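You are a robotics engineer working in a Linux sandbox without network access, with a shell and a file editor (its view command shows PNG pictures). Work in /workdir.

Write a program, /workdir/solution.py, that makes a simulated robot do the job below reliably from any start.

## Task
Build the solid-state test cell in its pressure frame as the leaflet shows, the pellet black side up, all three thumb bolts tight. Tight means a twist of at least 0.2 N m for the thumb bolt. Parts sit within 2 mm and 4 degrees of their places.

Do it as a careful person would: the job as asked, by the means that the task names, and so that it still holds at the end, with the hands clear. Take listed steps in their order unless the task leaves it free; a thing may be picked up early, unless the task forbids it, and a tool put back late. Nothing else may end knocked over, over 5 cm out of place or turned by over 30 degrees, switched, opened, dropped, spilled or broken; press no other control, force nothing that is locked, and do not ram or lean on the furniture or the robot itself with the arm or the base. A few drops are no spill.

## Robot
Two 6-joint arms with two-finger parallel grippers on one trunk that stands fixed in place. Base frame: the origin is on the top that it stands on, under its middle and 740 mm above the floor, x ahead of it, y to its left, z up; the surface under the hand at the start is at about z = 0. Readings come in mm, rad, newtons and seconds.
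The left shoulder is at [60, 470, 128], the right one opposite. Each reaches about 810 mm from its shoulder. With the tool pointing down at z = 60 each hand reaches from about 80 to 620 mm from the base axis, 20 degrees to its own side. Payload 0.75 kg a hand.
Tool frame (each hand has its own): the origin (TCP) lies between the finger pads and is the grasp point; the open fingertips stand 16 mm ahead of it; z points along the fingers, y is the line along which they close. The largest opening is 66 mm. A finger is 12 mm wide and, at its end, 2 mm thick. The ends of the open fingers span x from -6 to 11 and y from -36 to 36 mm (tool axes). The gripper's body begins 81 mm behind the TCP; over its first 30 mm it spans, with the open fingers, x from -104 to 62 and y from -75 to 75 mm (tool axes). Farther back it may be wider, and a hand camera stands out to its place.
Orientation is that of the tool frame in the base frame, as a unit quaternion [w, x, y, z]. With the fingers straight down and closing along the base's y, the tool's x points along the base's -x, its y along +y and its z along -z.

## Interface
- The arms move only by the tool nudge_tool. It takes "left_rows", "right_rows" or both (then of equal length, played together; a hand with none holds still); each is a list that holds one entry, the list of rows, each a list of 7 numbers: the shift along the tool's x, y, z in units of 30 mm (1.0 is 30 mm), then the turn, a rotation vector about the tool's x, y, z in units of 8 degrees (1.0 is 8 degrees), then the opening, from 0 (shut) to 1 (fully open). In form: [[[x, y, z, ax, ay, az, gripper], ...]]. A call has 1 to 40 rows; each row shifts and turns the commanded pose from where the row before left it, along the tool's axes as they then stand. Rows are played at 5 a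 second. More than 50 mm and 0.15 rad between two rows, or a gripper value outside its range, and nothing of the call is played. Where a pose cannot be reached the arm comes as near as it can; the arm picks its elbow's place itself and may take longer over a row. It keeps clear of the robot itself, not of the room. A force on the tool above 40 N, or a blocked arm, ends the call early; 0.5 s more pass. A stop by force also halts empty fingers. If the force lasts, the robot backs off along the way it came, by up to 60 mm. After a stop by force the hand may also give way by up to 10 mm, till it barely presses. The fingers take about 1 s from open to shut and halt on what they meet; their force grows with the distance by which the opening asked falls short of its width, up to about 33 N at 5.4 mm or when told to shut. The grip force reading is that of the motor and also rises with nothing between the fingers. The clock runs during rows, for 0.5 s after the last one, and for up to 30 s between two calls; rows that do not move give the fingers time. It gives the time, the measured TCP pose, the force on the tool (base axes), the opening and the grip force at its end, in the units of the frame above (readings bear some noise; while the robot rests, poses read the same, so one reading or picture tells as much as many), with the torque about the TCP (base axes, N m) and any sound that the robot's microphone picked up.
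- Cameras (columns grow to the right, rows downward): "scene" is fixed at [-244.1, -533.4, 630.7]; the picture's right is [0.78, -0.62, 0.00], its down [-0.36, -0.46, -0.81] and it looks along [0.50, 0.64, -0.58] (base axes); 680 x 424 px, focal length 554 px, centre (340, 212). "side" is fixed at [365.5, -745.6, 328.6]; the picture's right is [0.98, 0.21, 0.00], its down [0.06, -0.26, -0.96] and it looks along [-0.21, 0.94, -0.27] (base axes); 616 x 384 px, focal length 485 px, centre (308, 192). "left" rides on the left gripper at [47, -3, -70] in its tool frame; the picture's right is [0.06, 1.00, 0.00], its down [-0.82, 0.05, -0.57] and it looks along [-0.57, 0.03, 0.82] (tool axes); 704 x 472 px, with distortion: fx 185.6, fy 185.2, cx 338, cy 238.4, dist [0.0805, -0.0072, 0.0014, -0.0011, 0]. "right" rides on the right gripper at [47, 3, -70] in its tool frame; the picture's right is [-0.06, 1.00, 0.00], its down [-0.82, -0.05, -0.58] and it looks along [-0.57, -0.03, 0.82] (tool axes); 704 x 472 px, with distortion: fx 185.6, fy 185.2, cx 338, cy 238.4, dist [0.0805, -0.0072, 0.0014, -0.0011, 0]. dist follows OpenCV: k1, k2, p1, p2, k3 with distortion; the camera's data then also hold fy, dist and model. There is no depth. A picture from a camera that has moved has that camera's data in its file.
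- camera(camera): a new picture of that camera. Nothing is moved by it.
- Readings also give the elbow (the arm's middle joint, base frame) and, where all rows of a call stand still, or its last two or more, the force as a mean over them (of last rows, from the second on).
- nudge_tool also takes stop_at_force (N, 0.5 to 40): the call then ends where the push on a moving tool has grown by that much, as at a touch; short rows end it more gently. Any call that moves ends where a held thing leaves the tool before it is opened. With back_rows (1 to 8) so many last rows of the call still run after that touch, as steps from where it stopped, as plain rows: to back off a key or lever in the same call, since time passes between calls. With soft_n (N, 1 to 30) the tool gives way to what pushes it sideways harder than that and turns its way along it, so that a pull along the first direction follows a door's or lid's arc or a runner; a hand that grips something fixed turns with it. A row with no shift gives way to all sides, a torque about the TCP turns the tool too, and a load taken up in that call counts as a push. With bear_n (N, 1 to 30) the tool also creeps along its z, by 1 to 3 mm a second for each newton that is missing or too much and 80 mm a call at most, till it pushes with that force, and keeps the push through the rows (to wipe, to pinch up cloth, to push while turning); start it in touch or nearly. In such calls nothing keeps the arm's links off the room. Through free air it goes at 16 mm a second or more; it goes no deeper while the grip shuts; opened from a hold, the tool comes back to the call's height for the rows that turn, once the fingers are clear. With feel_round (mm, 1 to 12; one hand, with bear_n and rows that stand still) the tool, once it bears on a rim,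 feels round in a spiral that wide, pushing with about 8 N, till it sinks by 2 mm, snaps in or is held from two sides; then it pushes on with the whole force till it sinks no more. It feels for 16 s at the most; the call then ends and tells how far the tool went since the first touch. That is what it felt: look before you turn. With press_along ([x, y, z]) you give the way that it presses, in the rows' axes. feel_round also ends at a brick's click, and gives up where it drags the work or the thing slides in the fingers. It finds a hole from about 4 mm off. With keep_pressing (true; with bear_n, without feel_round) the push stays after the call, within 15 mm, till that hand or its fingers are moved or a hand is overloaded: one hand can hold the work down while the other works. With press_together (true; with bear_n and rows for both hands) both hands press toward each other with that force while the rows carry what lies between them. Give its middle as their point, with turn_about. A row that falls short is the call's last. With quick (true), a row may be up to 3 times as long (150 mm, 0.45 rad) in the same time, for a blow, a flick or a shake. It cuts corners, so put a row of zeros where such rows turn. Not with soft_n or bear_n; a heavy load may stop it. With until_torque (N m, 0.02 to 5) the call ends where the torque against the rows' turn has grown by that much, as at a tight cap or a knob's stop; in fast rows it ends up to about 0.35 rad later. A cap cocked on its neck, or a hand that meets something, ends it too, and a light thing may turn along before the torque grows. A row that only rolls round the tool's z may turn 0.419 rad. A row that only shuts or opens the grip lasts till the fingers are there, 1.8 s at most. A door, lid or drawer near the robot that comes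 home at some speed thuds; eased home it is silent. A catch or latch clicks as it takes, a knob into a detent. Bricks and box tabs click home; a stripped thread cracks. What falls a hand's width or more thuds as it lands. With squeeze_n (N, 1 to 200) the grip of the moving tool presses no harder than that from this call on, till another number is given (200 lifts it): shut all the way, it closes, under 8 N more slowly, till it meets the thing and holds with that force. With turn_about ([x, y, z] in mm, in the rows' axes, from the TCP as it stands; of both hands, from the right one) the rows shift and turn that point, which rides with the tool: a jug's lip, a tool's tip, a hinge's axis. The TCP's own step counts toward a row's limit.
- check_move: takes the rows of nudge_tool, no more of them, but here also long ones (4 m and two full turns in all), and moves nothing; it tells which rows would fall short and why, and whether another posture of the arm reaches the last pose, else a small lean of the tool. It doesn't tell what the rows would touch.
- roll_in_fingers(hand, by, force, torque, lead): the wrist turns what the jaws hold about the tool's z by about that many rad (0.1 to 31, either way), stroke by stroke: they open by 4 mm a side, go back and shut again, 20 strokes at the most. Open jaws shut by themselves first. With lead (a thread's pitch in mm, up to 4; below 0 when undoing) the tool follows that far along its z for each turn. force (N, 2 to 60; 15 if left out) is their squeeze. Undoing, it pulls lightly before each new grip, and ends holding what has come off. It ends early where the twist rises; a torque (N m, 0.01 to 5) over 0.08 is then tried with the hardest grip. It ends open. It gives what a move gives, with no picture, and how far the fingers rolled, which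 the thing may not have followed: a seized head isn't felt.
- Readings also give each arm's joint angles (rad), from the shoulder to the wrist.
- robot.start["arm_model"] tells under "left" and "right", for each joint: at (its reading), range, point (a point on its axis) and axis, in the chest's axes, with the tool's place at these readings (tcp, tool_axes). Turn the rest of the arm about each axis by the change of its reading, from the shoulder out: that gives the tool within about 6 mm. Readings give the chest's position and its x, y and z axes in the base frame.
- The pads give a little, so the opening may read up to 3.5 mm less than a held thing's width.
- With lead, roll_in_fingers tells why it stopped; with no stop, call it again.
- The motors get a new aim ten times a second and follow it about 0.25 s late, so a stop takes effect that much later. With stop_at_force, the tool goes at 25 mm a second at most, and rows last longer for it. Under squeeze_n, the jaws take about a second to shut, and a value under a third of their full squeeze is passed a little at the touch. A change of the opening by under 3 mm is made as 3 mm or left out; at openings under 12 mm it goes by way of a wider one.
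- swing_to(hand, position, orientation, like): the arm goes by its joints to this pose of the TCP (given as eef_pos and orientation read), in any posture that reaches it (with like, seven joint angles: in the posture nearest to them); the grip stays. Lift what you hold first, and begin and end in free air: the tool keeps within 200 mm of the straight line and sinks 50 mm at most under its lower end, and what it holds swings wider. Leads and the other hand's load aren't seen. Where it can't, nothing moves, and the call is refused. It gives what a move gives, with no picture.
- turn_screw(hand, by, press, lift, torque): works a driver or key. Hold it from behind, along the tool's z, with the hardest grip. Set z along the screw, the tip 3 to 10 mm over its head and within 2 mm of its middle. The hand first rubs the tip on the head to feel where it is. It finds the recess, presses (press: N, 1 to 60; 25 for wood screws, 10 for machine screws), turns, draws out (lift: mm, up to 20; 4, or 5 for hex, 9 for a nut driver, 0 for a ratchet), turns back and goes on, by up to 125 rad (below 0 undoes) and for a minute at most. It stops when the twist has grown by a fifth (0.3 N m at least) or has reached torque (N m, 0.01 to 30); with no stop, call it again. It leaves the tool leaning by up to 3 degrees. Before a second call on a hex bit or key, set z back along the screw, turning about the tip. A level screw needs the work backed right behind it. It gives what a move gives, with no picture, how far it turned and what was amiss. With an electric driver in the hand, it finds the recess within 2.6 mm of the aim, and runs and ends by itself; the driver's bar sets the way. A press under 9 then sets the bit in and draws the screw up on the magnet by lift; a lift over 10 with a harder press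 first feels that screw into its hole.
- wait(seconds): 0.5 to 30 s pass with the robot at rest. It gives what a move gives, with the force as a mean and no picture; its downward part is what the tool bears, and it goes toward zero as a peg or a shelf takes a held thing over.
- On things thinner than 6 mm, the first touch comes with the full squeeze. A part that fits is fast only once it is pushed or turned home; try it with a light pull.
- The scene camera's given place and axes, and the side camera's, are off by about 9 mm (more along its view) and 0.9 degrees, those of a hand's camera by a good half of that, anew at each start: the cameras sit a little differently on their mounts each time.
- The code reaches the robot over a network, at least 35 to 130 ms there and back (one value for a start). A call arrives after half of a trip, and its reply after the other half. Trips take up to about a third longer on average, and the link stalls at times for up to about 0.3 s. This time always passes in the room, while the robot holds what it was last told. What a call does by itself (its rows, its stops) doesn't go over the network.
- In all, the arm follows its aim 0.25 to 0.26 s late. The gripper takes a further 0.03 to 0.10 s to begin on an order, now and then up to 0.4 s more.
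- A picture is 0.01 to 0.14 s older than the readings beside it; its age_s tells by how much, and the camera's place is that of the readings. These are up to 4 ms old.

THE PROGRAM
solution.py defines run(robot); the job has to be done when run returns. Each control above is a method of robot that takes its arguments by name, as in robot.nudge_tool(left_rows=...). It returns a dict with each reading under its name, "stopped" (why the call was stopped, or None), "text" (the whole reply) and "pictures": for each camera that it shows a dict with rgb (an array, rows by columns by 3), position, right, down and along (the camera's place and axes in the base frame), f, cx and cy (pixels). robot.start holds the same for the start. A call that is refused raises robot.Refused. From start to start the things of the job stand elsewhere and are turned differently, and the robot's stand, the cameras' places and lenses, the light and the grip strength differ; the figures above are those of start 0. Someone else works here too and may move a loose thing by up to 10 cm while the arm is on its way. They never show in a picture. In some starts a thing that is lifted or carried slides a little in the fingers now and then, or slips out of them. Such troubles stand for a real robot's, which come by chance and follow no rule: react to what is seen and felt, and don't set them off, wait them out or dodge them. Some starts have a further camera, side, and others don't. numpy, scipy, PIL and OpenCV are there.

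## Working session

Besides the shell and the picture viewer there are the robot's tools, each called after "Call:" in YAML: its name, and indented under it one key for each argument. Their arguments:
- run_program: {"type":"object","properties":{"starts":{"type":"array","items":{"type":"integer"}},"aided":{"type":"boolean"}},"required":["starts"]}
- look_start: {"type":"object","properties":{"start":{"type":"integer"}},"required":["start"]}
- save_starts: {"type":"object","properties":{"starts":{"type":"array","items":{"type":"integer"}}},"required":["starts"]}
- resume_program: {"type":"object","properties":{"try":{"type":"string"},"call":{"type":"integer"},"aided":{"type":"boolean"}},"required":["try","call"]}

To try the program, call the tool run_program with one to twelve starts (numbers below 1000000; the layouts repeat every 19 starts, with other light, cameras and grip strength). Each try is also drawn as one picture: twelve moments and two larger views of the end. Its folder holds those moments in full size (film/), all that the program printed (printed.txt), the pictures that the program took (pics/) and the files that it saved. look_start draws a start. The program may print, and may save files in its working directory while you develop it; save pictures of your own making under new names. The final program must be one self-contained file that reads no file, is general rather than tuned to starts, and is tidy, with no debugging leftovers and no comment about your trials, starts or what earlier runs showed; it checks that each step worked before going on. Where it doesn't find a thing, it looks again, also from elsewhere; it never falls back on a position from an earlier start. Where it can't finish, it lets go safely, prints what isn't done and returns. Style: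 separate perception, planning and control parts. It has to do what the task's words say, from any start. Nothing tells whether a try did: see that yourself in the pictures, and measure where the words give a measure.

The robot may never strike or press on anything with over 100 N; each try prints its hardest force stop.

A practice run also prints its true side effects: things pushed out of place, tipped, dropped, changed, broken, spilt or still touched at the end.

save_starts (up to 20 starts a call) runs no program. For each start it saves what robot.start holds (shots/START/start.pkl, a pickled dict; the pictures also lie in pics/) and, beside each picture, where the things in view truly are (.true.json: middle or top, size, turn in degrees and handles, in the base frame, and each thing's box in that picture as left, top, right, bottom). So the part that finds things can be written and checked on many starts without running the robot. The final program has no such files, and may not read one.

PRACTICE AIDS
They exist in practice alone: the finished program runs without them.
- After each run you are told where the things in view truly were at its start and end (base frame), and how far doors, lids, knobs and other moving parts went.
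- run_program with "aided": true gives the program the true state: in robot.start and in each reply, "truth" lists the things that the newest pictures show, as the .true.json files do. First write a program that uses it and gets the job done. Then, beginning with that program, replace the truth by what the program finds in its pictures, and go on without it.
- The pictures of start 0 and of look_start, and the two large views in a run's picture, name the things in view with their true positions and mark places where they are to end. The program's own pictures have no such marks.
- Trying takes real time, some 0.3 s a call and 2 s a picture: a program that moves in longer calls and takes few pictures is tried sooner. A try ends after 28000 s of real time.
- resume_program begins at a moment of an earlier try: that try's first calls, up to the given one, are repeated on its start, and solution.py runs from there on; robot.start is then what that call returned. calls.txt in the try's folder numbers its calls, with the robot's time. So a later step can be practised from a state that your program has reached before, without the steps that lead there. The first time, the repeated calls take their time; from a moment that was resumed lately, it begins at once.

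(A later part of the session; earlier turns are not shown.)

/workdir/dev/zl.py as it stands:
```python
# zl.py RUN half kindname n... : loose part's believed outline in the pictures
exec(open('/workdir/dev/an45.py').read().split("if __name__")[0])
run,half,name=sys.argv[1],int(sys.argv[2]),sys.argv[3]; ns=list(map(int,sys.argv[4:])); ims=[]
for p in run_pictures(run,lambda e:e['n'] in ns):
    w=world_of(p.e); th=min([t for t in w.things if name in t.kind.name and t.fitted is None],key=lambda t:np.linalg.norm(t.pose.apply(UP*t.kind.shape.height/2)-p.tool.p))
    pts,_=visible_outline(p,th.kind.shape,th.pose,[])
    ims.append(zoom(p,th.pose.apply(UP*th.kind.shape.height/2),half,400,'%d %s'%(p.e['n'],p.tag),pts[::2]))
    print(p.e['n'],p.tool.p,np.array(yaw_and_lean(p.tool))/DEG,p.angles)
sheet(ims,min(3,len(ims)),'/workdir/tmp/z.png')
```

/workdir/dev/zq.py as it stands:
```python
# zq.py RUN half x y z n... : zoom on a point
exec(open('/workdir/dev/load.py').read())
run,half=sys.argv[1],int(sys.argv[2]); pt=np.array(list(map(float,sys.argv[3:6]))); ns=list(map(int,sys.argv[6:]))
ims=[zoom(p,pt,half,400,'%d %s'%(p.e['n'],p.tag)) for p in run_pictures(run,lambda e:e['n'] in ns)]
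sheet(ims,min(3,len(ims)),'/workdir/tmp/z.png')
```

```bash
cd /workdir; for s in 77 80 83 85 89; do echo == $s; grep -n -B7 -A4 "RECOVER" runs/027_start$s/notes.txt | cut -c1-170 | grep -v "search\|fallen" ; done | head -170
```

```text
== 77
116- 558 SEAT pellet True
117- 558 TAKE upper seal ring left -8 [287.54, 119.25, 22.0] 0
118- 564   loose #78 [-0.09, -0.59, -0.15] 0.96 65 [-0.22, 0.83, 0.47]
119- 576   floor 0.05 6.9
120- 578   loose #79 [0.1, 0.13, -0.04] 0.99 65 
121- 582   loose #80 [0.05, 0.26, 0.02] 0.97 54 
122- 585   held #81 [1.07, -1.18, 0.2] [-0.04, -0.09, -0.01] 0.2 54 z 56.89
123: 585 RECOVER the upper seal ring has left the fingers
125- 604 found upper seal ring [288.06, 119.89, 22.0] tilt 0.0 yaw -98.93 middle [288.06, 119.89, 24.0] near [288.05, 119.75, 63.21]
126- 604 TAKE upper seal ring left 8 [288.06, 119.89, 22.0] 0
127- 610   loose #85 [-0.4, -0.66, -0.06] 0.9 65 [-0.35, 0.83, 0.49]
== 80
100- 497 TAKE pellet left 8 [279.16, 128.65, 22.0] 0
101- 503   loose #72 [0.19, 0.39, -0.06] 0.9 51 [-0.8, 0.1, -0.11]
102- 512   floor 0.36 5.9
103- 515   loose #73 [-0.35, 0.18, -0.05] 0.89 51 
104- 518   loose #74 [0.75, 0.6, 0.03] 1.0 23 
105- 521   hold [2.26, 0.04, 18.62] 12.4 4.1
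106- 522 STOP stopped in row 7 (left hand): the held thing left the tool; the commanded pose is now the measured one
107: 522 RECOVER the left arm was stopped: stopped in row 7 (left hand): the held thing left the tool; the commanded pose is now the measured one
109- 542 found pellet [281.44, 128.92, 22.0] tilt 0.0 yaw -92.37 middle [281.44, 128.92, 25.0] near [281.23, 128.05, 136.5]
110- 542 TAKE pellet left 8 [281.44, 128.92, 22.0] 0
111- 549   loose #78 [-0.11, -0.2, -0.04] 0.89 51 [-0.78, 0.09, -0.1]
--
126- 600 SEAT pellet True
127- 600 TAKE upper seal ring left 8 [277.61, 85.67, 22.0] 0
128- 605   loose #84 [-0.05, -1.23, 0.01] 0.98 65 [-0.26, 0.83, 0.48]
129- 618   floor 0.17 9.5
130- 620   loose #85 [0.24, -0.14, -0.13] 0.88 65 
131- 626   loose #86 [-0.12, -0.66, 0.01] 0.73 53 
132- 628   held #87 [1.56, -0.88, 0.32] [-0.04, -0.16, 0.01] 0.07 53 z 57.41
133: 628 RECOVER the upper seal ring has left the fingers
135- 648 found upper seal ring [277.91, 84.91, 22.0] tilt 0.0 yaw -92.37 middle [277.91, 84.91, 24.0] near [278.12, 83.73, 63.69]
136- 648 TAKE upper seal ring left 8 [277.91, 84.91, 22.0] 0
137- 653   loose #91 [0.42, -0.51, 0.06] 0.97 65 [-0.19, 0.85, 0.48]
138- 662   floor 0.21 6.5
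139- 664   loose #92 [-0.34, 0.12, -0.05] 0.85 65 
140- 667   loose #93 [0.28, 0.1, -0.03] 0.71 53 
141- 669   held #94 [-3.02, 0.19, -0.97] [-0.0, 0.01, 0.0] 0.17 54 z 58.93
142: 669 RECOVER the upper seal ring has left the fingers
144- 690 found upper seal ring [278.05, 85.54, 22.0] tilt 0.0 yaw -92.37 middle [278.05, 85.54, 24.0] near [278.52, 84.2, 63.69]
145- 690 TAKE upper seal ring left 8 [278.05, 85.54, 22.0] 0
146- 697   loose #98 [0.03, -0.58, -0.0] 0.97 65 [-0.14, 0.78, 0.42]
--
273-1207   fitted pressure plate [0.04, -0.02, 100.79] 0.25 0.84 178
274-1207 SEAT pressure plate True
275-1207 TAKE thumb bolt right 0 [277.59, -238.35, 3.5] 0
276-1211   loose #155 [-0.93, -0.54, -0.77] 0.64 78 [-0.4, 0.09, -0.07]
277-1217   loose #156 [-0.04, 0.26, -1.08] 0.76 90 
278-1222   loose #157 [0.26, -0.6, -0.21] 0.83 70 
279-1224 STOP stopped in row 6 (right hand): the held thing left the tool; the commanded pose is now the measured one
280:1224 RECOVER the right arm was stopped: stopped in row 6 (right hand): the held thing left the tool; the commanded pose is now the measured one
== 83
40- 271   fitted steel piston [0.2, -0.06, 26.68] 0.41 0.79 98
41- 271 SEAT steel piston True
42- 271 TAKE lower seal ring left 0 [317.2, 143.6, 22.0] 0
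43- 277   loose #49 [0.26, -0.75, 0.19] 0.96 65 [-0.39, 0.81, 0.48]
44- 287   floor 0.33 7.2
45- 291   loose #50 [0.57, -0.21, 0.22] 0.88 65 
46- 294 STOP stopped in row 5 (left hand): the held thing left the tool; the commanded pose is now the measured one
47: 294 RECOVER the left arm was stopped: stopped in row 5 (left hand): the held thing left the tool; the commanded pose is now the measured one
48- 300 TAKE lower seal ring left 0 [318.04, 142.64, 22.0] 0
49- 304   loose #51 [0.04, -0.27, 0.06] 0.99 65 [-0.43, 0.83, 0.51]
50- 317   floor 0.36 9.1
51- 319   loose #52 [-0.03, 0.63, 0.14] 0.92 65 
52- 320 STOP stopped in row 3 (left hand): the held thing left the tool; the commanded pose is now the measured one
53: 320 RECOVER the left arm was stopped: stopped in row 3 (left hand): the held thing left the tool; the commanded pose is now the measured one
54- 326 TAKE lower seal ring left 0 [318.05, 143.0, 22.0] 0
55- 331   loose #53 [1.75, -1.04, 0.1] 0.99 65 [-0.19, 0.84, 0.45]
56- 343   floor 0.18 6.1
57- 345   loose #54 [0.05, -0.25, 0.11] 0.91 65 
--
59- 350   held #56 [0.33, -0.09, 0.76] [0.13, 0.14, -0.0] 0.6 53 z 55.97
60- 350   hold [3.8, -0.06, 17.76] 21.4 2.8
61- 356   held #57 [-0.15, 0.04, 0.28] [0.15, 0.04, -0.0] 0.63 53 z 81.54
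62- 356   base #57 [-0.24, -0.17, 0.09, 0.22]
63- 356   fitted steel piston [-0.14, 0.0, 26.92] 0.01 0.77 62
64- 383   feed 26.0 30 end -28.6(0.6,-0.1)5N | 4.7(1.8,-0.5)0 3.2(1.0,-0.4)1 3.1(0.6,0.3)-1 3.0(0.6,0.5)-0 3.3(0.2,0.3)-1 2.0(0.2,-0.8)-0 1.3(0.5,-0.7)0 0.9(1.5,-0.2)0 -1
65- 383   held #58 [-0.08, -0.01, -0.05] [0.03, -0.03, -0.0] 0.92 12 z 36.58
66: 383 RECOVER the lower seal ring has left the fingers
67- 403   base #61 [-0.5, -0.02, -0.18, -0.17]
68- 403   fitted steel piston [0.03, 0.48, 26.74] 0.08 0.92 96
69- 403   fitted lower seal ring [0.11, 0.05, 38.69] 0.04 0.99 26
70- 403   base #61 [0.33, 0.14, -0.0, -0.04]
== 85
153- 782 SEAT pellet True
154- 782 TAKE upper seal ring right 16 [274.04, 110.19, 22.0] 0
155- 787   loose #96 [-1.03, -1.67, -0.44] 0.94 65 [-0.24, 0.91, 0.55]
156- 799   floor -1.78 6.8
157- 801   loose #97 [0.72, 1.82, -0.14] 0.95 65 
158- 803   loose #98 [-0.31, 0.32, -0.14] 0.85 54 
159- 806   held #99 [0.18, 1.48, 0.24] [0.07, -0.03, -0.02] 0.14 57 z 57.42
160: 806 RECOVER the upper seal ring has left the fingers
162- 833 found upper seal ring [272.91, 111.34, 22.0] tilt 0.02 yaw -122.91 middle [272.91, 111.34, 24.0] near [273.34, 110.18, 65.4]
163- 833 TAKE upper seal ring right 16 [272.91, 111.34, 22.0] 0
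164- 848   loose #103 [0.12, -1.8, -0.43] 0.94 65 [-0.22, 0.89, 0.55]
== 89
49- 308 SEAT steel piston True
50- 308 TAKE lower seal ring left 0 [321.61, 76.7, 22.0] 0
51- 313   loose #53 [-0.88, -0.95, 0.11] 0.98 65 [-0.36, 0.86, 0.51]
52- 324   floor 0.98 8.6
53- 326   loose #54 [0.02, -0.11, 0.19] 0.95 65 
54- 329   loose #55 [-0.6, -0.19, 0.08] 0.86 53 
55- 331   held #56 [0.6, 0.19, 0.03] [-0.07, -0.05, 0.0] 0.22 53 z 58.08
56: 331 RECOVER the lower seal ring has left the fingers
58- 351 found lower seal ring [319.84, 75.77, 22.0] tilt 0.01 yaw -93.96 middle [319.84, 75.77, 24.0] near [319.98, 75.68, 63.98]
59- 351 TAKE lower seal ring left 0 [319.84, 75.77, 22.0] 0
60- 356   loose #60 [0.67, -0.73, 0.11] 0.95 65 [-0.14, 0.83, 0.45]
61- 367   floor 1.17 7.0
62- 369   loose #61 [0.22, 0.15, 0.06] 0.9 65 
63- 370 STOP stopped in row 4 (left hand): the held thing left the tool; the commanded pose is now the measured one
64: 370 RECOVER the left arm was stopped: stopped in row 4 (left hand): the held thing left the tool; the commanded pose is now the measured one
65- 376 TAKE lower seal ring left 0 [320.72, 75.19, 22.0] 0
66- 381   loose #62 [0.62, -1.69, -0.01] 0.95 65 [-0.22, 0.81, 0.46]
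67- 393   floor 1.54 5.5
68- 395   loose #63 [-0.0, 1.0, -0.0] 0.97 65 
```

```bash
cd /workdir; python3 dev/zl.py 027_start89 45 "lower seal" 53 54 55 56 60 61; cp tmp/z.png tmp/z1.png;  python3 dev/zl.py 027_start80 45 "upper seal" 85 86 87 92 93 100; grep -n "RING\b\|RING =\|PELLET =\|TRAY =" -A1 src/40_shapes.py | head -30
```

```text
53 [321.35  73.93  72.17] [-61.17  -0.19] [-0.99  0.49  1.4   0.01  1.25  0.06]
54 [321.91  73.11  39.71] [-61.25   0.2 ] [-0.99  0.53  1.45  0.01  1.15  0.06]
55 [321.35  73.27  40.89] [-61.17   0.11] [-0.99  0.53  1.45  0.01  1.16  0.06]
56 [320.68  73.63  75.75] [-61.13   0.01] [-0.99  0.49  1.4   0.01  1.25  0.06]
60 [323.57  75.27  74.27] [-30.99   0.  ] [-0.98  0.49  1.4   0.01  1.25 -0.46]
61 [323.12  74.38  39.98] [-31.05   0.14] [-0.98  0.53  1.45  0.01  1.15 -0.46]
85 [277.83  82.87  40.87] [-61.31   8.07] [-1.04  0.34  1.76 -0.02  0.94  0.03]
86 [277.47  83.56  39.67] [-61.27   7.65] [-1.04  0.34  1.76 -0.02  0.94  0.03]
87 [278.41  83.07  75.55] [-61.16   7.63] [-1.04  0.29  1.71 -0.02  1.05  0.03]
92 [279.98  83.47  41.03] [-16.35   8.04] [-1.08  0.36  1.72  0.11  1.   -0.86]
93 [279.32  84.28  40.35] [-15.93   7.91] [-1.08  0.36  1.73  0.1   1.   -0.87]
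100 [277.93  83.03  39.78] [-91.13   7.96] [-1.01  0.35  1.74 -0.11  0.97  0.64]
191:TRAY = Slab(rectangle(190.0, 50.0, 3.0), 3.0, 14.0)
192-LEAFLET = Easel(420.0, 300.0, 30.0 * DEG)
--
199:RING = Turned([(6.8, 11, 0, 4)], [(11.1, 3.2), (6.76, 3.3)])
200-BODY = Turned([(6.7, 20, 0, 6), (6.7, 15, 6, 35.5), (11.76, 15, 35.5, 38)],
--
203:PELLET = Turned([(0, 6.5, 0, 6)], [(6.53, 6.2), (6.58, 2.3)])
204-BRASS_PISTON = Turned([(0, 6.5, 0, 12), (0, 16, 12, 24)], [(16.15, 23.3), (16.1, 12.1), (6.4, 0.3)],
```

View /workdir/tmp/z1.png

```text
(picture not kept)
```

```bash
cd /workdir; cat src/40_shapes.py
```

```text
# =====================================================================
# Perception: shapes of the parts (mm; each stands on its origin)
# =====================================================================

def circle(radius, z, centre=(0.0, 0.0), spacing=2.0):
    count = max(16, int(2 * np.pi * radius / spacing))
    angles = np.arange(count) * 2 * np.pi / count
    out = np.c_[np.cos(angles), np.sin(angles), np.zeros(count)]
    return at_height(centre, z) + radius * out, np.cross(UP, out)


def segment(a, b, spacing=2.0):
    a, b = np.array(a, float), np.array(b, float)
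    count = max(1, int(np.linalg.norm(b - a) / spacing))
    return a + (b - a) * ((np.arange(count) + 0.5) / count)[:, None], np.tile(unit(b - a), (count, 1))


def joined(curves):
    return np.vstack([c[0] for c in curves]), np.vstack([c[1] for c in curves])


def sight_lines(points, eye, low, high):
    """Ends of the stretch of each line of sight that runs between two heights, and whether there is one."""
    rise = eye[2] - points[:, 2]
    rise = np.where(np.abs(rise) < 1e-6, 1e-6, rise)
    shares = np.sort(np.clip((np.array([[low], [high]]) - points[:, 2]) / rise, 0, 1), axis=0)
    first, last = (points[:, :2] + (eye - points)[:, :2] * share[:, None] for share in shares)
    return first, last, shares[1] > shares[0] + 1e-9


class Turned:
    """A round part made of tubes (inner radius, outer radius, bottom, top), with rims (radius, z) that show."""

    def __init__(self, tubes, rims, flanks=()):
        self.tubes, self.rims, self.flanks = tubes, rims, list(flanks)
        self.radius = max(tube[1] for tube in tubes)
        self.height = max(tube[3] for tube in tubes)
        self.edges = joined([circle(radius, z, spacing=min(2.0, radius / 5)) for radius, z in rims])

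    def under(self, other, z):
        """This part together with another one on the same axis, whose underside is z higher."""
        return Turned(self.tubes + [(inner, outer, low + z, high + z) for inner, outer, low, high in other.tubes],
                      self.rims + [(radius, level + z) for radius, level in other.rims],
                      self.flanks + [(radius, low + z, high + z) for radius, low, high in other.flanks])

    def outline(self, eye):
        curves = [self.edges]
        for radius, low, high in self.flanks:
            if np.hypot(eye[0], eye[1]) > radius + 3:
                half = np.arccos(radius / np.hypot(eye[0], eye[1]))
                for side in (half, -half):
                    foot = radius * heading(np.arctan2(eye[1], eye[0]) + side)
                    curves.append(segment(at_height(foot, low), at_height(foot, high), 2.5))
        points, tangents = joined(curves)
        seen = ~self.hides(points, eye, 0.7)
        return points[seen], tangents[seen]

    def distance(self, flat):
        return np.linalg.norm(flat, axis=1) - self.radius

    def hides(self, points, eye, slack):
        hidden = np.zeros(len(points), bool)
        for inner, outer, low, high in self.tubes:
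            first, last, passes = sight_lines(points, eye, low + 0.1 * slack, high - 0.1 * slack)
            way = last - first
            share = np.clip(-(first * way).sum(axis=1) / ((way * way).sum(axis=1) + 1e-9), 0, 1)
            nearest = np.linalg.norm(first + way * share[:, None], axis=1)
            farthest = np.maximum(np.linalg.norm(first, axis=1), np.linalg.norm(last, axis=1))
            hidden |= passes & (nearest < outer - slack) & ((farthest > inner + slack) | (inner == 0))
        return hidden

    @cached_property
    def surface(self):
        return np.vstack([circle(outer, z, spacing=5.0)[0] for _, outer, low, high in self.tubes
                          for z in np.linspace(low, high, int((high - low) / 8) + 2)])

    @cached_property
    def core(self):
        """Points inside the material."""
        return np.vstack([circle((inner + outer) / 2, z)[0] for inner, outer, low, high in self.tubes
                          for z in np.linspace(low, high, 5)[1:-1]])

    @cached_property
    def rests(self):
        """The poses, other than upright, in which it stays on a level top, with its middle over the origin."""
        inner, outer, low, high = np.transpose(self.tubes)
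        centre = np.array([0.0, np.average((low + high) / 2, weights=(outer ** 2 - inner ** 2) * (high - low))])
        hull = ConvexHull(np.c_[np.r_[outer, outer, -outer, -outer], np.r_[low, high, low, high]])
        rests = [Pose(-offset * UP, rot_y(np.arctan2(abs(out), -up)))
                 for (out, up, offset), (a, b) in zip(hull.equations, hull.points[hull.simplices])
                 if (out > 0.1 or (up > 0.99 and len(self.tubes) > 1)) and 0 < (centre - a) @ (b - a) < (b - a) @ (b - a)]
        return sorted((rest.shifted(-at_height(rest.R[:, 2] * self.height / 2, 0.0)) for rest in rests), key=lambda rest: rest.tilt)


class Slab:
    """A convex plate with rounded corners, known by the outline of its top and by marks on it."""

    rests = ()

    def __init__(self, corners, rounding, height, marks=(), knob=None):
        self.corners, self.rounding, self.height, self.knob = np.array(corners, float), rounding, height, knob
        self.radius = np.linalg.norm(self.corners, axis=1).max() + rounding
        ways = unit(np.roll(self.corners, -1, axis=0) - self.corners)
        self.outward = ways[:, ::-1] * [1, -1]
        curves = list(marks)
        for i, corner in enumerate(self.corners):
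            out, before = self.outward[i], self.outward[i - 1]
            following = self.corners[(i + 1) % len(ways)]
            curves.append(segment(at_height(corner + rounding * out, height),
                                  at_height(following + rounding * out, height), 3.0))
            points, tangents = circle(rounding, height, corner, 3.0)
            arc = unit(points[:, :2] - corner) @ unit(out + before) > out @ unit(out + before)
            curves.append((points[arc], tangents[arc]))
        self.edges = joined(curves)

    def outline(self, eye):
        if self.knob is None:
            return self.edges
        points, tangents = joined([self.edges, self.knob.outline(eye)])
        seen = ~self.knob.hides(points, eye, 0.7)
        return points[seen], tangents[seen]

    def distance(self, flat):
        """Plan-view distance of points from the plate's edge; negative inside."""
        from_corners = flat[:, None] - self.corners
        inside = (from_corners * self.outward).sum(axis=2).max(axis=1)
        ways = np.roll(self.corners, -1, axis=0) - self.corners
        share = np.clip((from_corners * ways).sum(axis=2) / (ways * ways).sum(axis=1), 0, 1)
        outside = np.linalg.norm(from_corners - share[:, :, None] * ways, axis=2).min(axis=1)
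        return np.where(inside < 0, inside, outside) - self.rounding

    def hides(self, points, eye, slack):
        first, last, passes = sight_lines(points, eye, 0.0, self.height)
        hidden = passes & (np.minimum(self.distance(first), self.distance(last)) < -slack)
        return hidden if self.knob is None else hidden | self.knob.hides(points, eye, slack)

    @cached_property
    def surface(self):
        steps = np.arange(-self.radius, self.radius, 9.0)
        grid = np.stack(np.meshgrid(steps, steps, [self.height]), axis=-1).reshape(-1, 3)
        parts = [self.edges[0][::2], self.edges[0][::2] * [1, 1, 0], grid[self.distance(grid[:, :2]) < 0]]
        return np.vstack(parts + ([] if self.knob is None else [self.knob.surface]))


class Easel:
    """A panel that leans back, toward +x, from a foot that runs along y, with a prop behind it."""

    def __init__(self, width, length, lean):
        self.half, self.foot = np.array([0.0, width / 2, 0.0]), np.array([0.0, 0.0, 4.0])
        self.slope, self.radius = length * np.array([np.sin(lean), 0.0, np.cos(lean)]), np.hypot(width / 2, length / 2)
        self.height = self.slope[2]
        corners = self.foot + np.array([-self.half, self.half, self.slope + self.half, self.slope - self.half])
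        self.edges = joined([segment(a, b, 5.0) for a, b in zip(corners, np.roll(corners, -1, axis=0))])

    def outline(self, eye):
        return self.edges

    def distance(self, flat):
        return np.max([-flat[:, 0], flat[:, 0] - self.slope[0], np.abs(flat[:, 1]) - self.half[1]], axis=0)

    def hides(self, points, eye, slack):
        normal = np.cross(self.half, self.slope)
        share = ((self.foot - points) @ normal) / ((eye - points) @ normal + 1e-9)
        crossing = points + (eye - points) * share[:, None]
        return (share > 0.02) & (share < 1) & (self.distance(crossing) < 0)

    @cached_property
    def surface(self):
        ups = [self.foot + share * self.slope for share in np.linspace(0, 1, 24)]
        rows = [segment(up - 1.04 * self.half, up + 1.04 * self.half, 12.0)[0] for up in ups]
        props = [segment(up + side * self.half, at_height(up + side * self.half, 0.0), 15.0)[0]
                 for up in ups[1::2] for side in (0.9, -0.9)]
        return np.vstack(rows + props)


def rectangle(length, width, rounding):
    x, y = length / 2 - rounding, width / 2 - rounding
    return [(x, -y), (x, y), (-x, y), (-x, -y)]


BOLT_PLACES = [45.0 * heading(angle * DEG) for angle in (90, 210, 330)]
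BASE_TOP = 21.0
PLATE_TOP = 13.6

BASE = Slab(rectangle(124.0, 124.0, 8.0), 8.0, BASE_TOP)
RECESS = Turned([(0, 20.6, 0, BASE_TOP)], [(20.6, BASE_TOP)])
SOCKET = Turned([(0, 7.8, 0, BASE_TOP)], [(7.8, BASE_TOP)])
RACK = Slab(rectangle(152.0, 80.0, 3.0), 3.0, 27.0)
TRAY = Slab(rectangle(190.0, 50.0, 3.0), 3.0, 14.0)
LEAFLET = Easel(420.0, 300.0, 30.0 * DEG)
ARM_FOOT = Turned([(0, 105, 0, 12), (0, 70, 12, 120)], [(105, 12)])
MAST_FOOT = Turned([(0, 46, 0, 45)], [(46, 30)])
PLATE = Slab([place[:2] for place in BOLT_PLACES], 14.0, PLATE_TOP, [circle(5.2, PLATE_TOP, place) for place in BOLT_PLACES],
             Turned([(0, 9, PLATE_TOP, 28)], [(9, 28)], [(9, PLATE_TOP, 28)]))
CUP = Turned([(0, 20, 0, 10), (16.5, 20, 10, 14)], [(20, 14), (16.5, 13.4), (20, 1)], [(20, 1, 14)])
STEEL_PISTON = Turned([(0, 16, 0, 12), (0, 6.45, 12, 38)], [(15.9, 12), (6.45, 38), (15.9, 0.7)], [(6.45, 14, 38)])
RING = Turned([(6.8, 11, 0, 4)], [(11.1, 3.2), (6.76, 3.3)])
BODY = Turned([(6.7, 20, 0, 6), (6.7, 15, 6, 35.5), (11.76, 15, 35.5, 38)],
              [(15.05, 37.8), (11.76, 37.9), (6.64, 35.5), (20.15, 5.7), (20.1, 0.7)], [(15, 6, 38)])
JACKET = Turned([(15.5, 20, 0, 24)], [(19.9, 23.8), (16, 24), (19.9, 0.5)], [(20, 0, 24)])
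PELLET = Turned([(0, 6.5, 0, 6)], [(6.53, 6.2), (6.58, 2.3)])
BRASS_PISTON = Turned([(0, 6.5, 0, 12), (0, 16, 12, 24)], [(16.15, 23.3), (16.1, 12.1), (6.4, 0.3)],
                      [(16.1, 12, 23), (6.5, 1, 12)])
CAP = Turned([(0, 20, 0, 14)], [(20.1, 13.7), (20, 0.7)], [(20, 1, 14)])
SLEEVE = Turned([(3.3, 7, 0, 91)], [(7, 91), (3.3, 91), (7, 0.5)], [(7, 1, 91)])
BOLT = Turned([(0, 3, 0, 109), (0, 13, 109, 119)], [(13, 119), (13, 109)], [(2.9, 8, 100)])


class Fingertips:
    """The edges of both fingertips that the hand's own camera sees, in tool axes."""

    radius = 60.0
    EDGES = np.array([[[15.5, 18.16, -22.0], [7.97, 1.32, 16.05]],
                      [[7.22, 0.19, 15.76], [-1.81, 0.07, 15.57]],
                      [[-1.74, 0.02, 15.98], [-15.53, 3.83, -22.0]]])

    def __init__(self, opening):
        self.opening = opening

    def outline(self, eye):
        curves = [segment(*((edge + [0, self.opening / 2, 0]) * [1, side, 1]), 1.0)
                  for edge in self.EDGES for side in (1, -1)]
        return joined([(points[1:-1], tangents[1:-1]) for points, tangents in curves])
```

```bash
cd /workdir; grep -n -A60 "TAKE brass" runs/027_start86/notes.txt | cut -c1-190 | head -120; cat runs/027_start86/printed.txt | cut -c1-150
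```

```text
127: 556 TAKE brass piston left 4 [495.08, 215.01, 0.0] 0
128- 562   loose #81 [-0.87, -1.51, -1.67] 0.76 84 [0.22, 0.12, 0.78]
129- 568   loose #82 [-0.57, -1.32, -0.09] 0.72 84 
130- 571   loose #83 [0.03, -0.04, 0.23] 0.63 51 
131- 573 STOP stopped in row 6 (left hand): the held thing left the tool; the commanded pose is now the measured one
132- 573 RECOVER the left arm was stopped: stopped in row 6 (left hand): the held thing left the tool; the commanded pose is now the measured one
133- 595   search 16 24 0.48 [468.83, 219.4, 0.0]
134- 595   search 16 24 0.02 [366.95, 276.31, 14.0]
135- 595   fallen 0.0 0.49 [467.62, 219.31, 12.0] 180.0 34.38
136- 595   fallen 14.0 0.16 [363.07, 129.95, 26.54] 51.63 178.02
137- 677   search 16 24 0.33 [469.51, 219.1, 0.0]
138- 677   search 16 24 0.06 [84.86, -145.84, 14.0]
139- 677   search 16 24 0.17 [328.75, -23.86, 81.0]
140- 677   search 16 24 0.04 [356.11, -41.12, 21.0]
141- 677   fallen 0.0 0.49 [467.68, 219.13, 12.0] 180.0 25.78
142- 677   fallen 14.0 0.22 [87.24, -155.55, 26.54] 51.63 108.56
143- 677   fallen 81.0 0.41 [324.23, 9.86, 93.54] 51.63 -94.04
144- 677   fallen 82.0 0.36 [331.84, -17.38, 94.0] 180.0 -7.63
145- 677   fallen 21.0 0.2 [355.61, 18.2, 33.54] 51.63 33.76
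146- 677   fallen 27.0 0.09 [347.02, -306.8, 43.0] 90.0 -157.79
147- 782   search 16 24 0.48 [468.86, 219.29, 0.0]
148- 782   search 16 24 0.07 [82.5, -150.29, 14.0]
149- 782   search 16 24 0.06 [328.15, -23.9, 81.0]
150- 782   search 16 24 0.04 [357.78, 20.09, 21.0]
151- 782   fallen 0.0 0.49 [467.73, 219.13, 12.0] 180.0 -67.79
152- 782   fallen 14.0 0.2 [83.43, -155.77, 26.54] 51.63 108.25
153- 782   fallen 81.0 0.4 [326.18, 9.44, 93.54] 51.63 -82.61
154- 782   fallen 82.0 0.4 [332.04, -17.68, 94.0] 180.0 -7.63
155- 782   fallen 21.0 0.23 [360.74, -38.2, 33.0] 180.0 -153.74
156- 782   fallen 27.0 0.22 [331.99, -266.91, 43.0] 90.0 -151.75
157- 782 RECOVER the brass piston can't be found
158: 813 TAKE brass piston left 4 [493.67, 212.14, 0.0] 0
159- 823   loose #121 [-14.67, 3.64, -0.13] 0.19 82 [-0.58, 0.05, 0.11]
160- 823 RECOVER the brass piston is not where it was
161- 849   search 16 24 0.48 [468.68, 219.12, 0.0]
162- 849   search 16 24 0.02 [367.28, 274.77, 14.0]
163- 849   fallen 0.0 0.48 [468.04, 219.35, 12.0] 180.0 34.38
164- 849   fallen 14.0 0.14 [370.48, 146.3, 26.54] 51.63 -115.26
165- 932   search 16 24 0.41 [469.18, 218.95, 0.0]
166- 932   search 16 24 0.09 [85.95, -142.81, 14.0]
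167- 932   search 16 24 0.2 [328.16, -24.01, 81.0]
168- 932   search 16 24 0.04 [360.94, -37.02, 21.0]
169- 932   fallen 0.0 0.5 [467.96, 219.31, 12.0] 180.0 128.92
170- 932   fallen 14.0 0.16 [88.98, -156.56, 26.54] 51.63 117.31
171- 932   fallen 81.0 0.4 [329.42, 2.78, 93.0] 180.0 -179.52
172- 932   fallen 82.0 0.37 [332.05, -17.41, 94.0] 180.0 85.94
173- 932   fallen 21.0 0.22 [360.54, 13.73, 33.54] 51.63 68.22
174- 932   fallen 27.0 0.11 [363.84, -329.05, 39.54] 51.63 45.9
175-1037   search 16 24 0.47 [468.62, 219.12, 0.0]
176-1037   search 16 24 0.06 [82.74, -149.1, 14.0]
177-1037   search 16 24 0.06 [327.29, -23.71, 81.0]
178-1037   search 16 24 0.02 [358.87, 19.92, 21.0]
179-1037   fallen 0.0 0.5 [467.96, 219.31, 12.0] 180.0 128.92
180-1037   fallen 14.0 0.19 [83.94, -153.36, 26.54] 51.63 101.28
181-1037   fallen 81.0 0.39 [329.13, 3.73, 93.0] 180.0 -179.52
182-1037   fallen 82.0 0.4 [332.3, -17.84, 94.0] 180.0 -7.63
183-1037   fallen 21.0 0.16 [328.28, 65.32, 37.0] 90.0 71.17
184-1037   fallen 27.0 0.18 [309.0, -214.59, 39.54] 51.63 18.68
185-1037 RECOVER the brass piston can't be found
186:1068 TAKE brass piston left 4 [493.67, 212.14, 0.0] 0
187-1078   loose #159 [-7.3, -4.5, -0.02] 0.2 83 [-0.28, 0.0, 0.0]
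188-1078 RECOVER the brass piston is not where it was
189-1104   search 16 24 0.45 [469.24, 218.65, 0.0]
190-1104   search 16 24 0.02 [367.3, 274.87, 14.0]
191-1104   fallen 0.0 0.47 [467.61, 219.25, 12.0] 180.0 34.38
192-1104   fallen 14.0 0.15 [345.6, 180.06, 26.54] 51.63 -172.98
193-1187   search 16 24 0.44 [469.19, 218.72, 0.0]
194-1187   search 16 24 0.07 [85.27, -143.96, 14.0]
195-1187   search 16 24 0.26 [325.5, -23.73, 81.0]
196-1187   search 16 24 0.04 [355.91, 16.29, 21.0]
197-1187   fallen 0.0 0.47 [467.75, 219.21, 12.0] 180.0 128.91
198-1187   fallen 14.0 0.18 [86.98, -155.77, 26.54] 51.63 107.69
199-1187   fallen 81.0 0.39 [329.61, 2.24, 93.0] 180.0 -119.36
200-1187   fallen 82.0 0.4 [331.86, -17.41, 94.0] 180.0 -7.63
201-1187   fallen 21.0 0.2 [362.43, 14.85, 33.54] 51.63 75.96
202-1187   fallen 27.0 0.11 [363.61, -328.64, 39.54] 51.63 52.69
203-1291   search 16 24 0.44 [469.39, 218.62, 0.0]
204-1291   search 16 24 0.08 [81.44, -147.83, 14.0]
205-1291   search 16 24 0.18 [325.6, -23.7, 81.0]
206-1291   search 16 24 0.03 [353.65, -39.75, 21.0]
207-1291   fallen 0.0 0.47 [467.75, 219.21, 12.0] 180.0 128.91
208-1291   fallen 14.0 0.17 [79.34, -141.89, 26.0] 180.0 111.72
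209-1291   fallen 81.0 0.4 [330.16, 2.39, 93.0] 180.0 -119.36
210-1291   fallen 82.0 0.39 [331.83, -17.46, 94.0] 180.0 -7.63
211-1291   fallen 21.0 0.21 [360.85, -38.46, 33.0] 180.0 -67.79
212-1291   fallen 27.0 0.18 [307.89, -209.54, 39.54] 51.63 2.53
213-1291 RECOVER the brass piston can't be found
214:1323 TAKE brass piston left 4 [493.67, 212.14, 0.0] 0
215-1333   loose #197 [-8.38, -4.42, -0.0] 0.18 84 [-0.18, 0.02, -0.02]
216-1333 RECOVER the brass piston is not where it was
217-1353   search 16 24 0.32 [469.76, 218.87, 0.0]
218-1353   search 16 24 0.02 [372.45, 272.27, 14.0]
219-1353   fallen 0.0 0.49 [467.64, 219.22, 12.0] 180.0 34.38
220-1353   fallen 14.0 0.17 [374.87, 275.15, 26.54] 51.63 -155.5
221-1436   search 16 24 0.42 [469.02, 218.86, 0.0]
222-1436   search 16 24 0.09 [85.88, -145.55, 14.0]
223-1436   search 16 24 0.19 [328.44, -23.78, 81.0]
224-1436   search 16 24 0.04 [355.51, 17.99, 21.0]
225-1436   fallen 0.0 0.5 [467.75, 219.34, 12.0] 180.0 -67.79
226-1436   fallen 14.0 0.16 [81.02, -141.85, 26.0] 180.0 -93.58
227-1436   fallen 81.0 0.43 [329.54, 0.63, 93.0] 180.0 -127.95
228-1436   fallen 82.0 0.24 [329.41, -20.3, 94.0] 180.0 -7.64
229-1436   fallen 21.0 0.22 [357.22, 18.31, 33.54] 51.63 32.27
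230-1436   fallen 27.0 0.11 [364.21, -328.73, 39.54] 51.63 46.19
231-1541   search 16 24 0.43 [469.62, 219.01, 0.0]
232-1541   search 16 24 0.06 [82.25, -150.26, 14.0]
233-1541   search 16 24 0.08 [327.97, -23.95, 81.0]
234-1541   search 16 24 0.04 [353.41, -43.02, 21.0]
235-1541   fallen 0.0 0.5 [467.75, 219.34, 12.0] 180.0 -67.79
236-1541   fallen 14.0 0.18 [154.77, -340.22, 30.0] 90.0 169.45
237-1541   fallen 81.0 0.37 [326.37, 5.31, 93.0] 180.0 -119.36
238-1541   fallen 82.0 0.38 [332.13, -17.51, 94.0] 180.0 -7.63
239-1541   fallen 21.0 0.18 [303.34, 69.73, 33.54] 51.63 -71.91
240-1541   fallen 27.0 0.22 [331.86, -266.77, 43.0] 90.0 -151.62
241-1541 RECOVER the brass piston can't be found
242:1572 TAKE brass piston left -4 [493.67, 212.14, 0.0] 0
243-1582   loose #235 [-4.91, 11.13, -0.03] 0.2 84 [-0.36, 0.02, 0.02]
244-1582 GIVE UP the brass piston is not where it was
245-1592 END
trouble: the left arm was stopped: stopped in row 6 (left hand): the held thing left the tool; the commanded pose is now the measured one
trouble: the brass piston can't be found
trouble: the brass piston is not where it was
trouble: the brass piston can't be found
trouble: the brass piston is not where it was
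trouble: the brass piston can't be found
trouble: the brass piston is not where it was
trouble: the brass piston can't be found
trouble: the brass piston is not where it was
Stopped because the brass piston is not where it was. Not done: fit the brass piston, fit the black cap, fit the spacer sleeve, fit the spacer sleeve,
```

View /workdir/runs/027_start86/film.png

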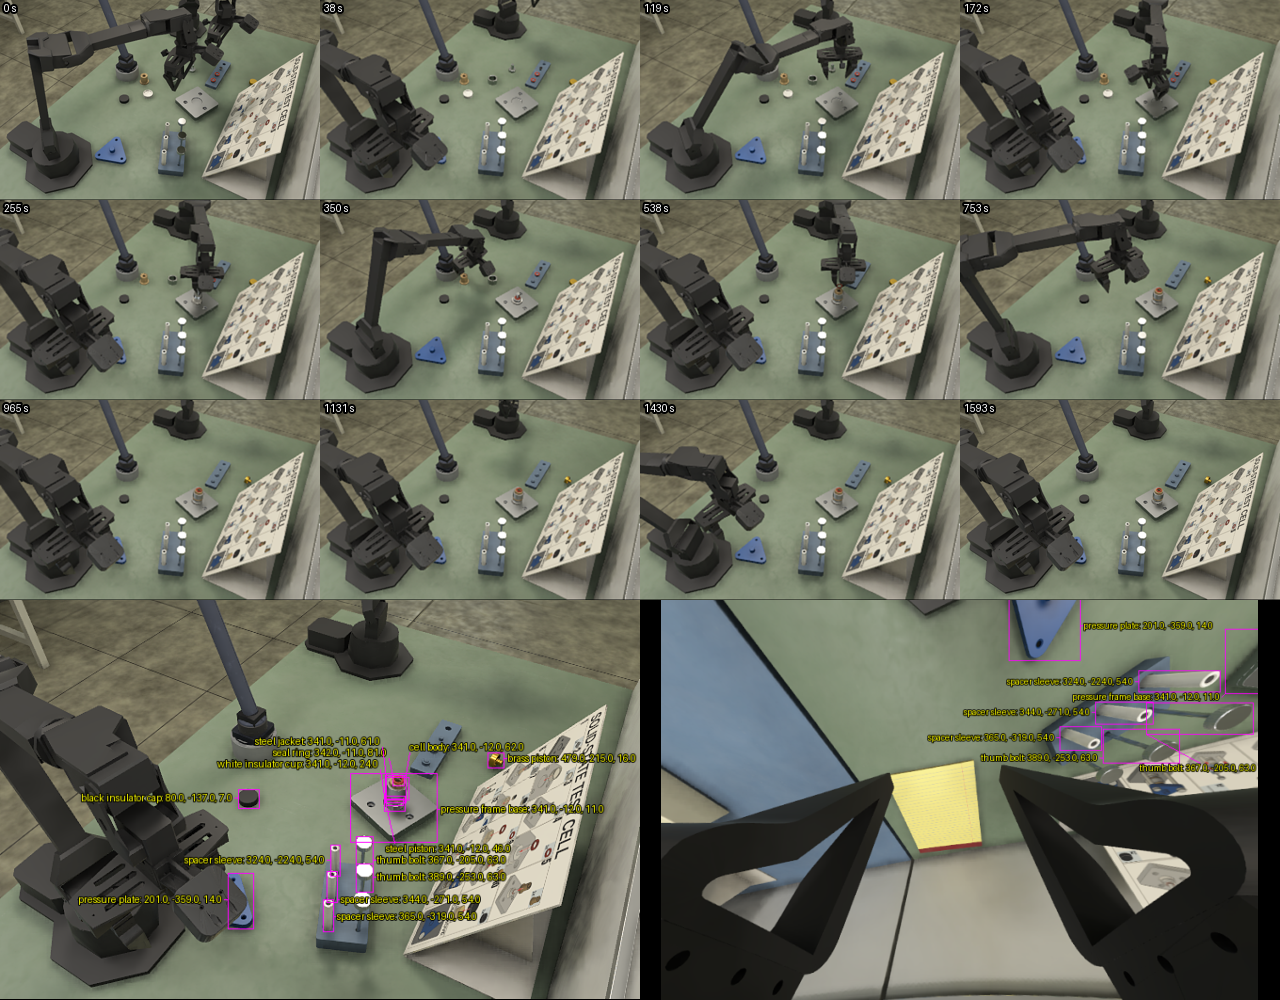

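```bash
cd /workdir; python3 dev/zq.py 027_start86 30 479 215 16 83 84 85 86 87 88 89 90 94 95; sed -n 1,30p dev/an45.py; cat dev/drop.py; cat dev/t1.py
```

```text
exec(open('/workdir/dev/load.py').read())
K={k.name:k for k in vars(Kinds).values() if isinstance(k,Kind)}
def world_of(e):
    w=World(); w.base=Pose(*e['base'])
    for n,p,R,f in e['things']:
        t=Thing(K[n],Pose(p,R)); t.fitted=w.base.inverse()@t.pose if f else None; w.things.append(t)
    for s,(p,R) in zip((RACK,TRAY,LEAFLET),e['fixtures']): w.fixtures[s]=Pose(p,R)
    return w
if __name__=='__main__':
  for run,ns in (('025_start59',range(104,117)),('025_start64',range(40,52))):
    for p in run_pictures(run,lambda e:e['n'] in ns and e['hold']):
        w=world_of(p.e); k=K[p.e['hold'][0]]; th=[t for t in w.things if t.kind is k and t.fitted is None][0]
        h=Hold(th,Pose(*p.e['hold'][1:]),0.85,None); f=see_held(p,h,w); print(run,p.e['n'],k.name,(p.tool@h.pose).change_to(f.pose)*[1,1,1,57,57,57],round(f.support,2))
  for run in sorted(glob.glob('runs/02[235]_start*/log.pkl')):
    run=run.split('/')[1]; L=pickle.load(open(f'runs/{run}/log.pkl','rb')); L=L[0] if isinstance(L,tuple) else L
    j=[e['n'] for e in L if e['step']=='steel jacket' and e['tag'].startswith('insert')][-1:]
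    pp=[e['n'] for e in L if e['step']=='pellet' and (e['tag'].startswith('insert') or e['tag'].startswith('visit<look_round'))][-3:]
    out=[]
    for q in run_pictures(run,lambda e:e['n'] in j+pp):
        w=world_of(q.e); mates=[t for t in w.things if t.kind is Kinds.body]+[t for t in w.things if t.kind is Kinds.jacket and t.fitted]
        base=see_base(q,w) or w.base
        fit=see_fitted(q,mates,base@mates[0].fitted,w,None,0.7); top=(base@Pose(at_height(base.local(fit.pose.p),71.))).p
        out.append('%s%d:%d'%(q.e['step'][-6:-5].upper()+q.tag[0],q.e['n'],shows_pellet(q,top)))
    if out: print(run,*out)

DROPS={}; RNG=[]; TRUTH={}
def keep_truth(r,b,link,name,**k):
    if name=='camera' and r.get('truth'):
        for t in r['truth']: TRUTH.setdefault(t['name'],{})[tuple(np.round(t['centre']))]=t
hook(Link,'call',keep_truth)
hook(Scout,'find',lambda r,b,s,t,near:[note('   truth',n,x['centre'],x.get('size'),x.get('yaw')) for n in TRUTH if n.split()[-1]==t.kind.name.split()[-1] for x in TRUTH[n].values() if apart(x['centre'],t.pose.p)<90],lambda *a:TRUTH.clear())
_travel=Arm.travel
def travel(arm,goal):
    if not RNG: RNG.append(np.random.default_rng(int(abs(JOB[0].arms[0].calibration.values[0])*1e7)))
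    if arm.hold and DROPS.get(arm.hold.kind.name,0)>0 and not arm.hold.thing.pose.fallen and arm.hold.kind.squeeze<100:
        DROPS[arm.hold.kind.name]-=1
        way=[t for leg in arm.planner.route(arm.tool,goal,arm.opening,arm.hold) for t in leg]; n=int(len(way)*RNG[0].uniform(0.0,0.6))+1
        arm.follow([way[:n]],120); note('DROP',(arm.tool@arm.hold.pose).p); arm.set_fingers(arm.opening+12); arm.slipped=True; raise Trouble('forced drop')
    _travel(arm,goal)
Arm.travel=travel

def build(j):
    w=j.world; j.scout.survey(); note('clutter',len(w.clutter),w.clutter[w.clutter[:,1]<-330][::12,:2])
    for k in (Kinds.cup,Kinds.plate):
        part=w.unfitted(k)[0]
        if not can_take(j.arms,w,part,leans_within(-20,70)):
            def step():
                if j.rake_in(part): return False
                f=plan_fetch(j.arms,w,part,w.base@Pose(UP*k.seat)); j.fitter.take(f.grip); j.fitter.set_down(f.grip.arm,f.place,f.tool(f.place)); return True
            j.persist(step); return
    DROPS.update({'spacer sleeve':1,'brass piston':1,'thumb bolt':1,'steel piston':1})
    for k in (Kinds.sleeve,Kinds.brass_piston,Kinds.bolt):
        things=w.unfitted(k); moved=[]
        def step():
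            if DROPS[k.name]:
                t=min(filter(None,[plan_transfer(j.arms,w,th,w.base@Pose(at_height(BOLT_PLACES[0],k.seat)),LEANS[:19]) for th in things]),key=lambda t:t.cost)
                j.fitter.take(t.grip); t.grip.arm.travel(t.tool(t.place.shifted(UP*(k.entry-k.seat+HOVER))))
            th=[t for t in things if t.pose.fallen]
            if not th or (k is Kinds.bolt and moved): return True
            f=plan_fetch(j.arms,w,th[0],w.base@Pose(at_height(BOLT_PLACES[0],k.seat)))
            if f is None: note('NO FETCH'); return True
            j.fitter.take(f.grip); j.fitter.set_down(f.grip.arm,f.place,f.tool(f.place)); moved.append(1); j.scout.find(th[0],th[0].pose.apply(UP*k.shape.height/2)); return False
        Job.TRIES=4
        try: j.persist(step)
        except Trouble as e: note('FAILED',e); j.free_hands()
Job.build=build
```

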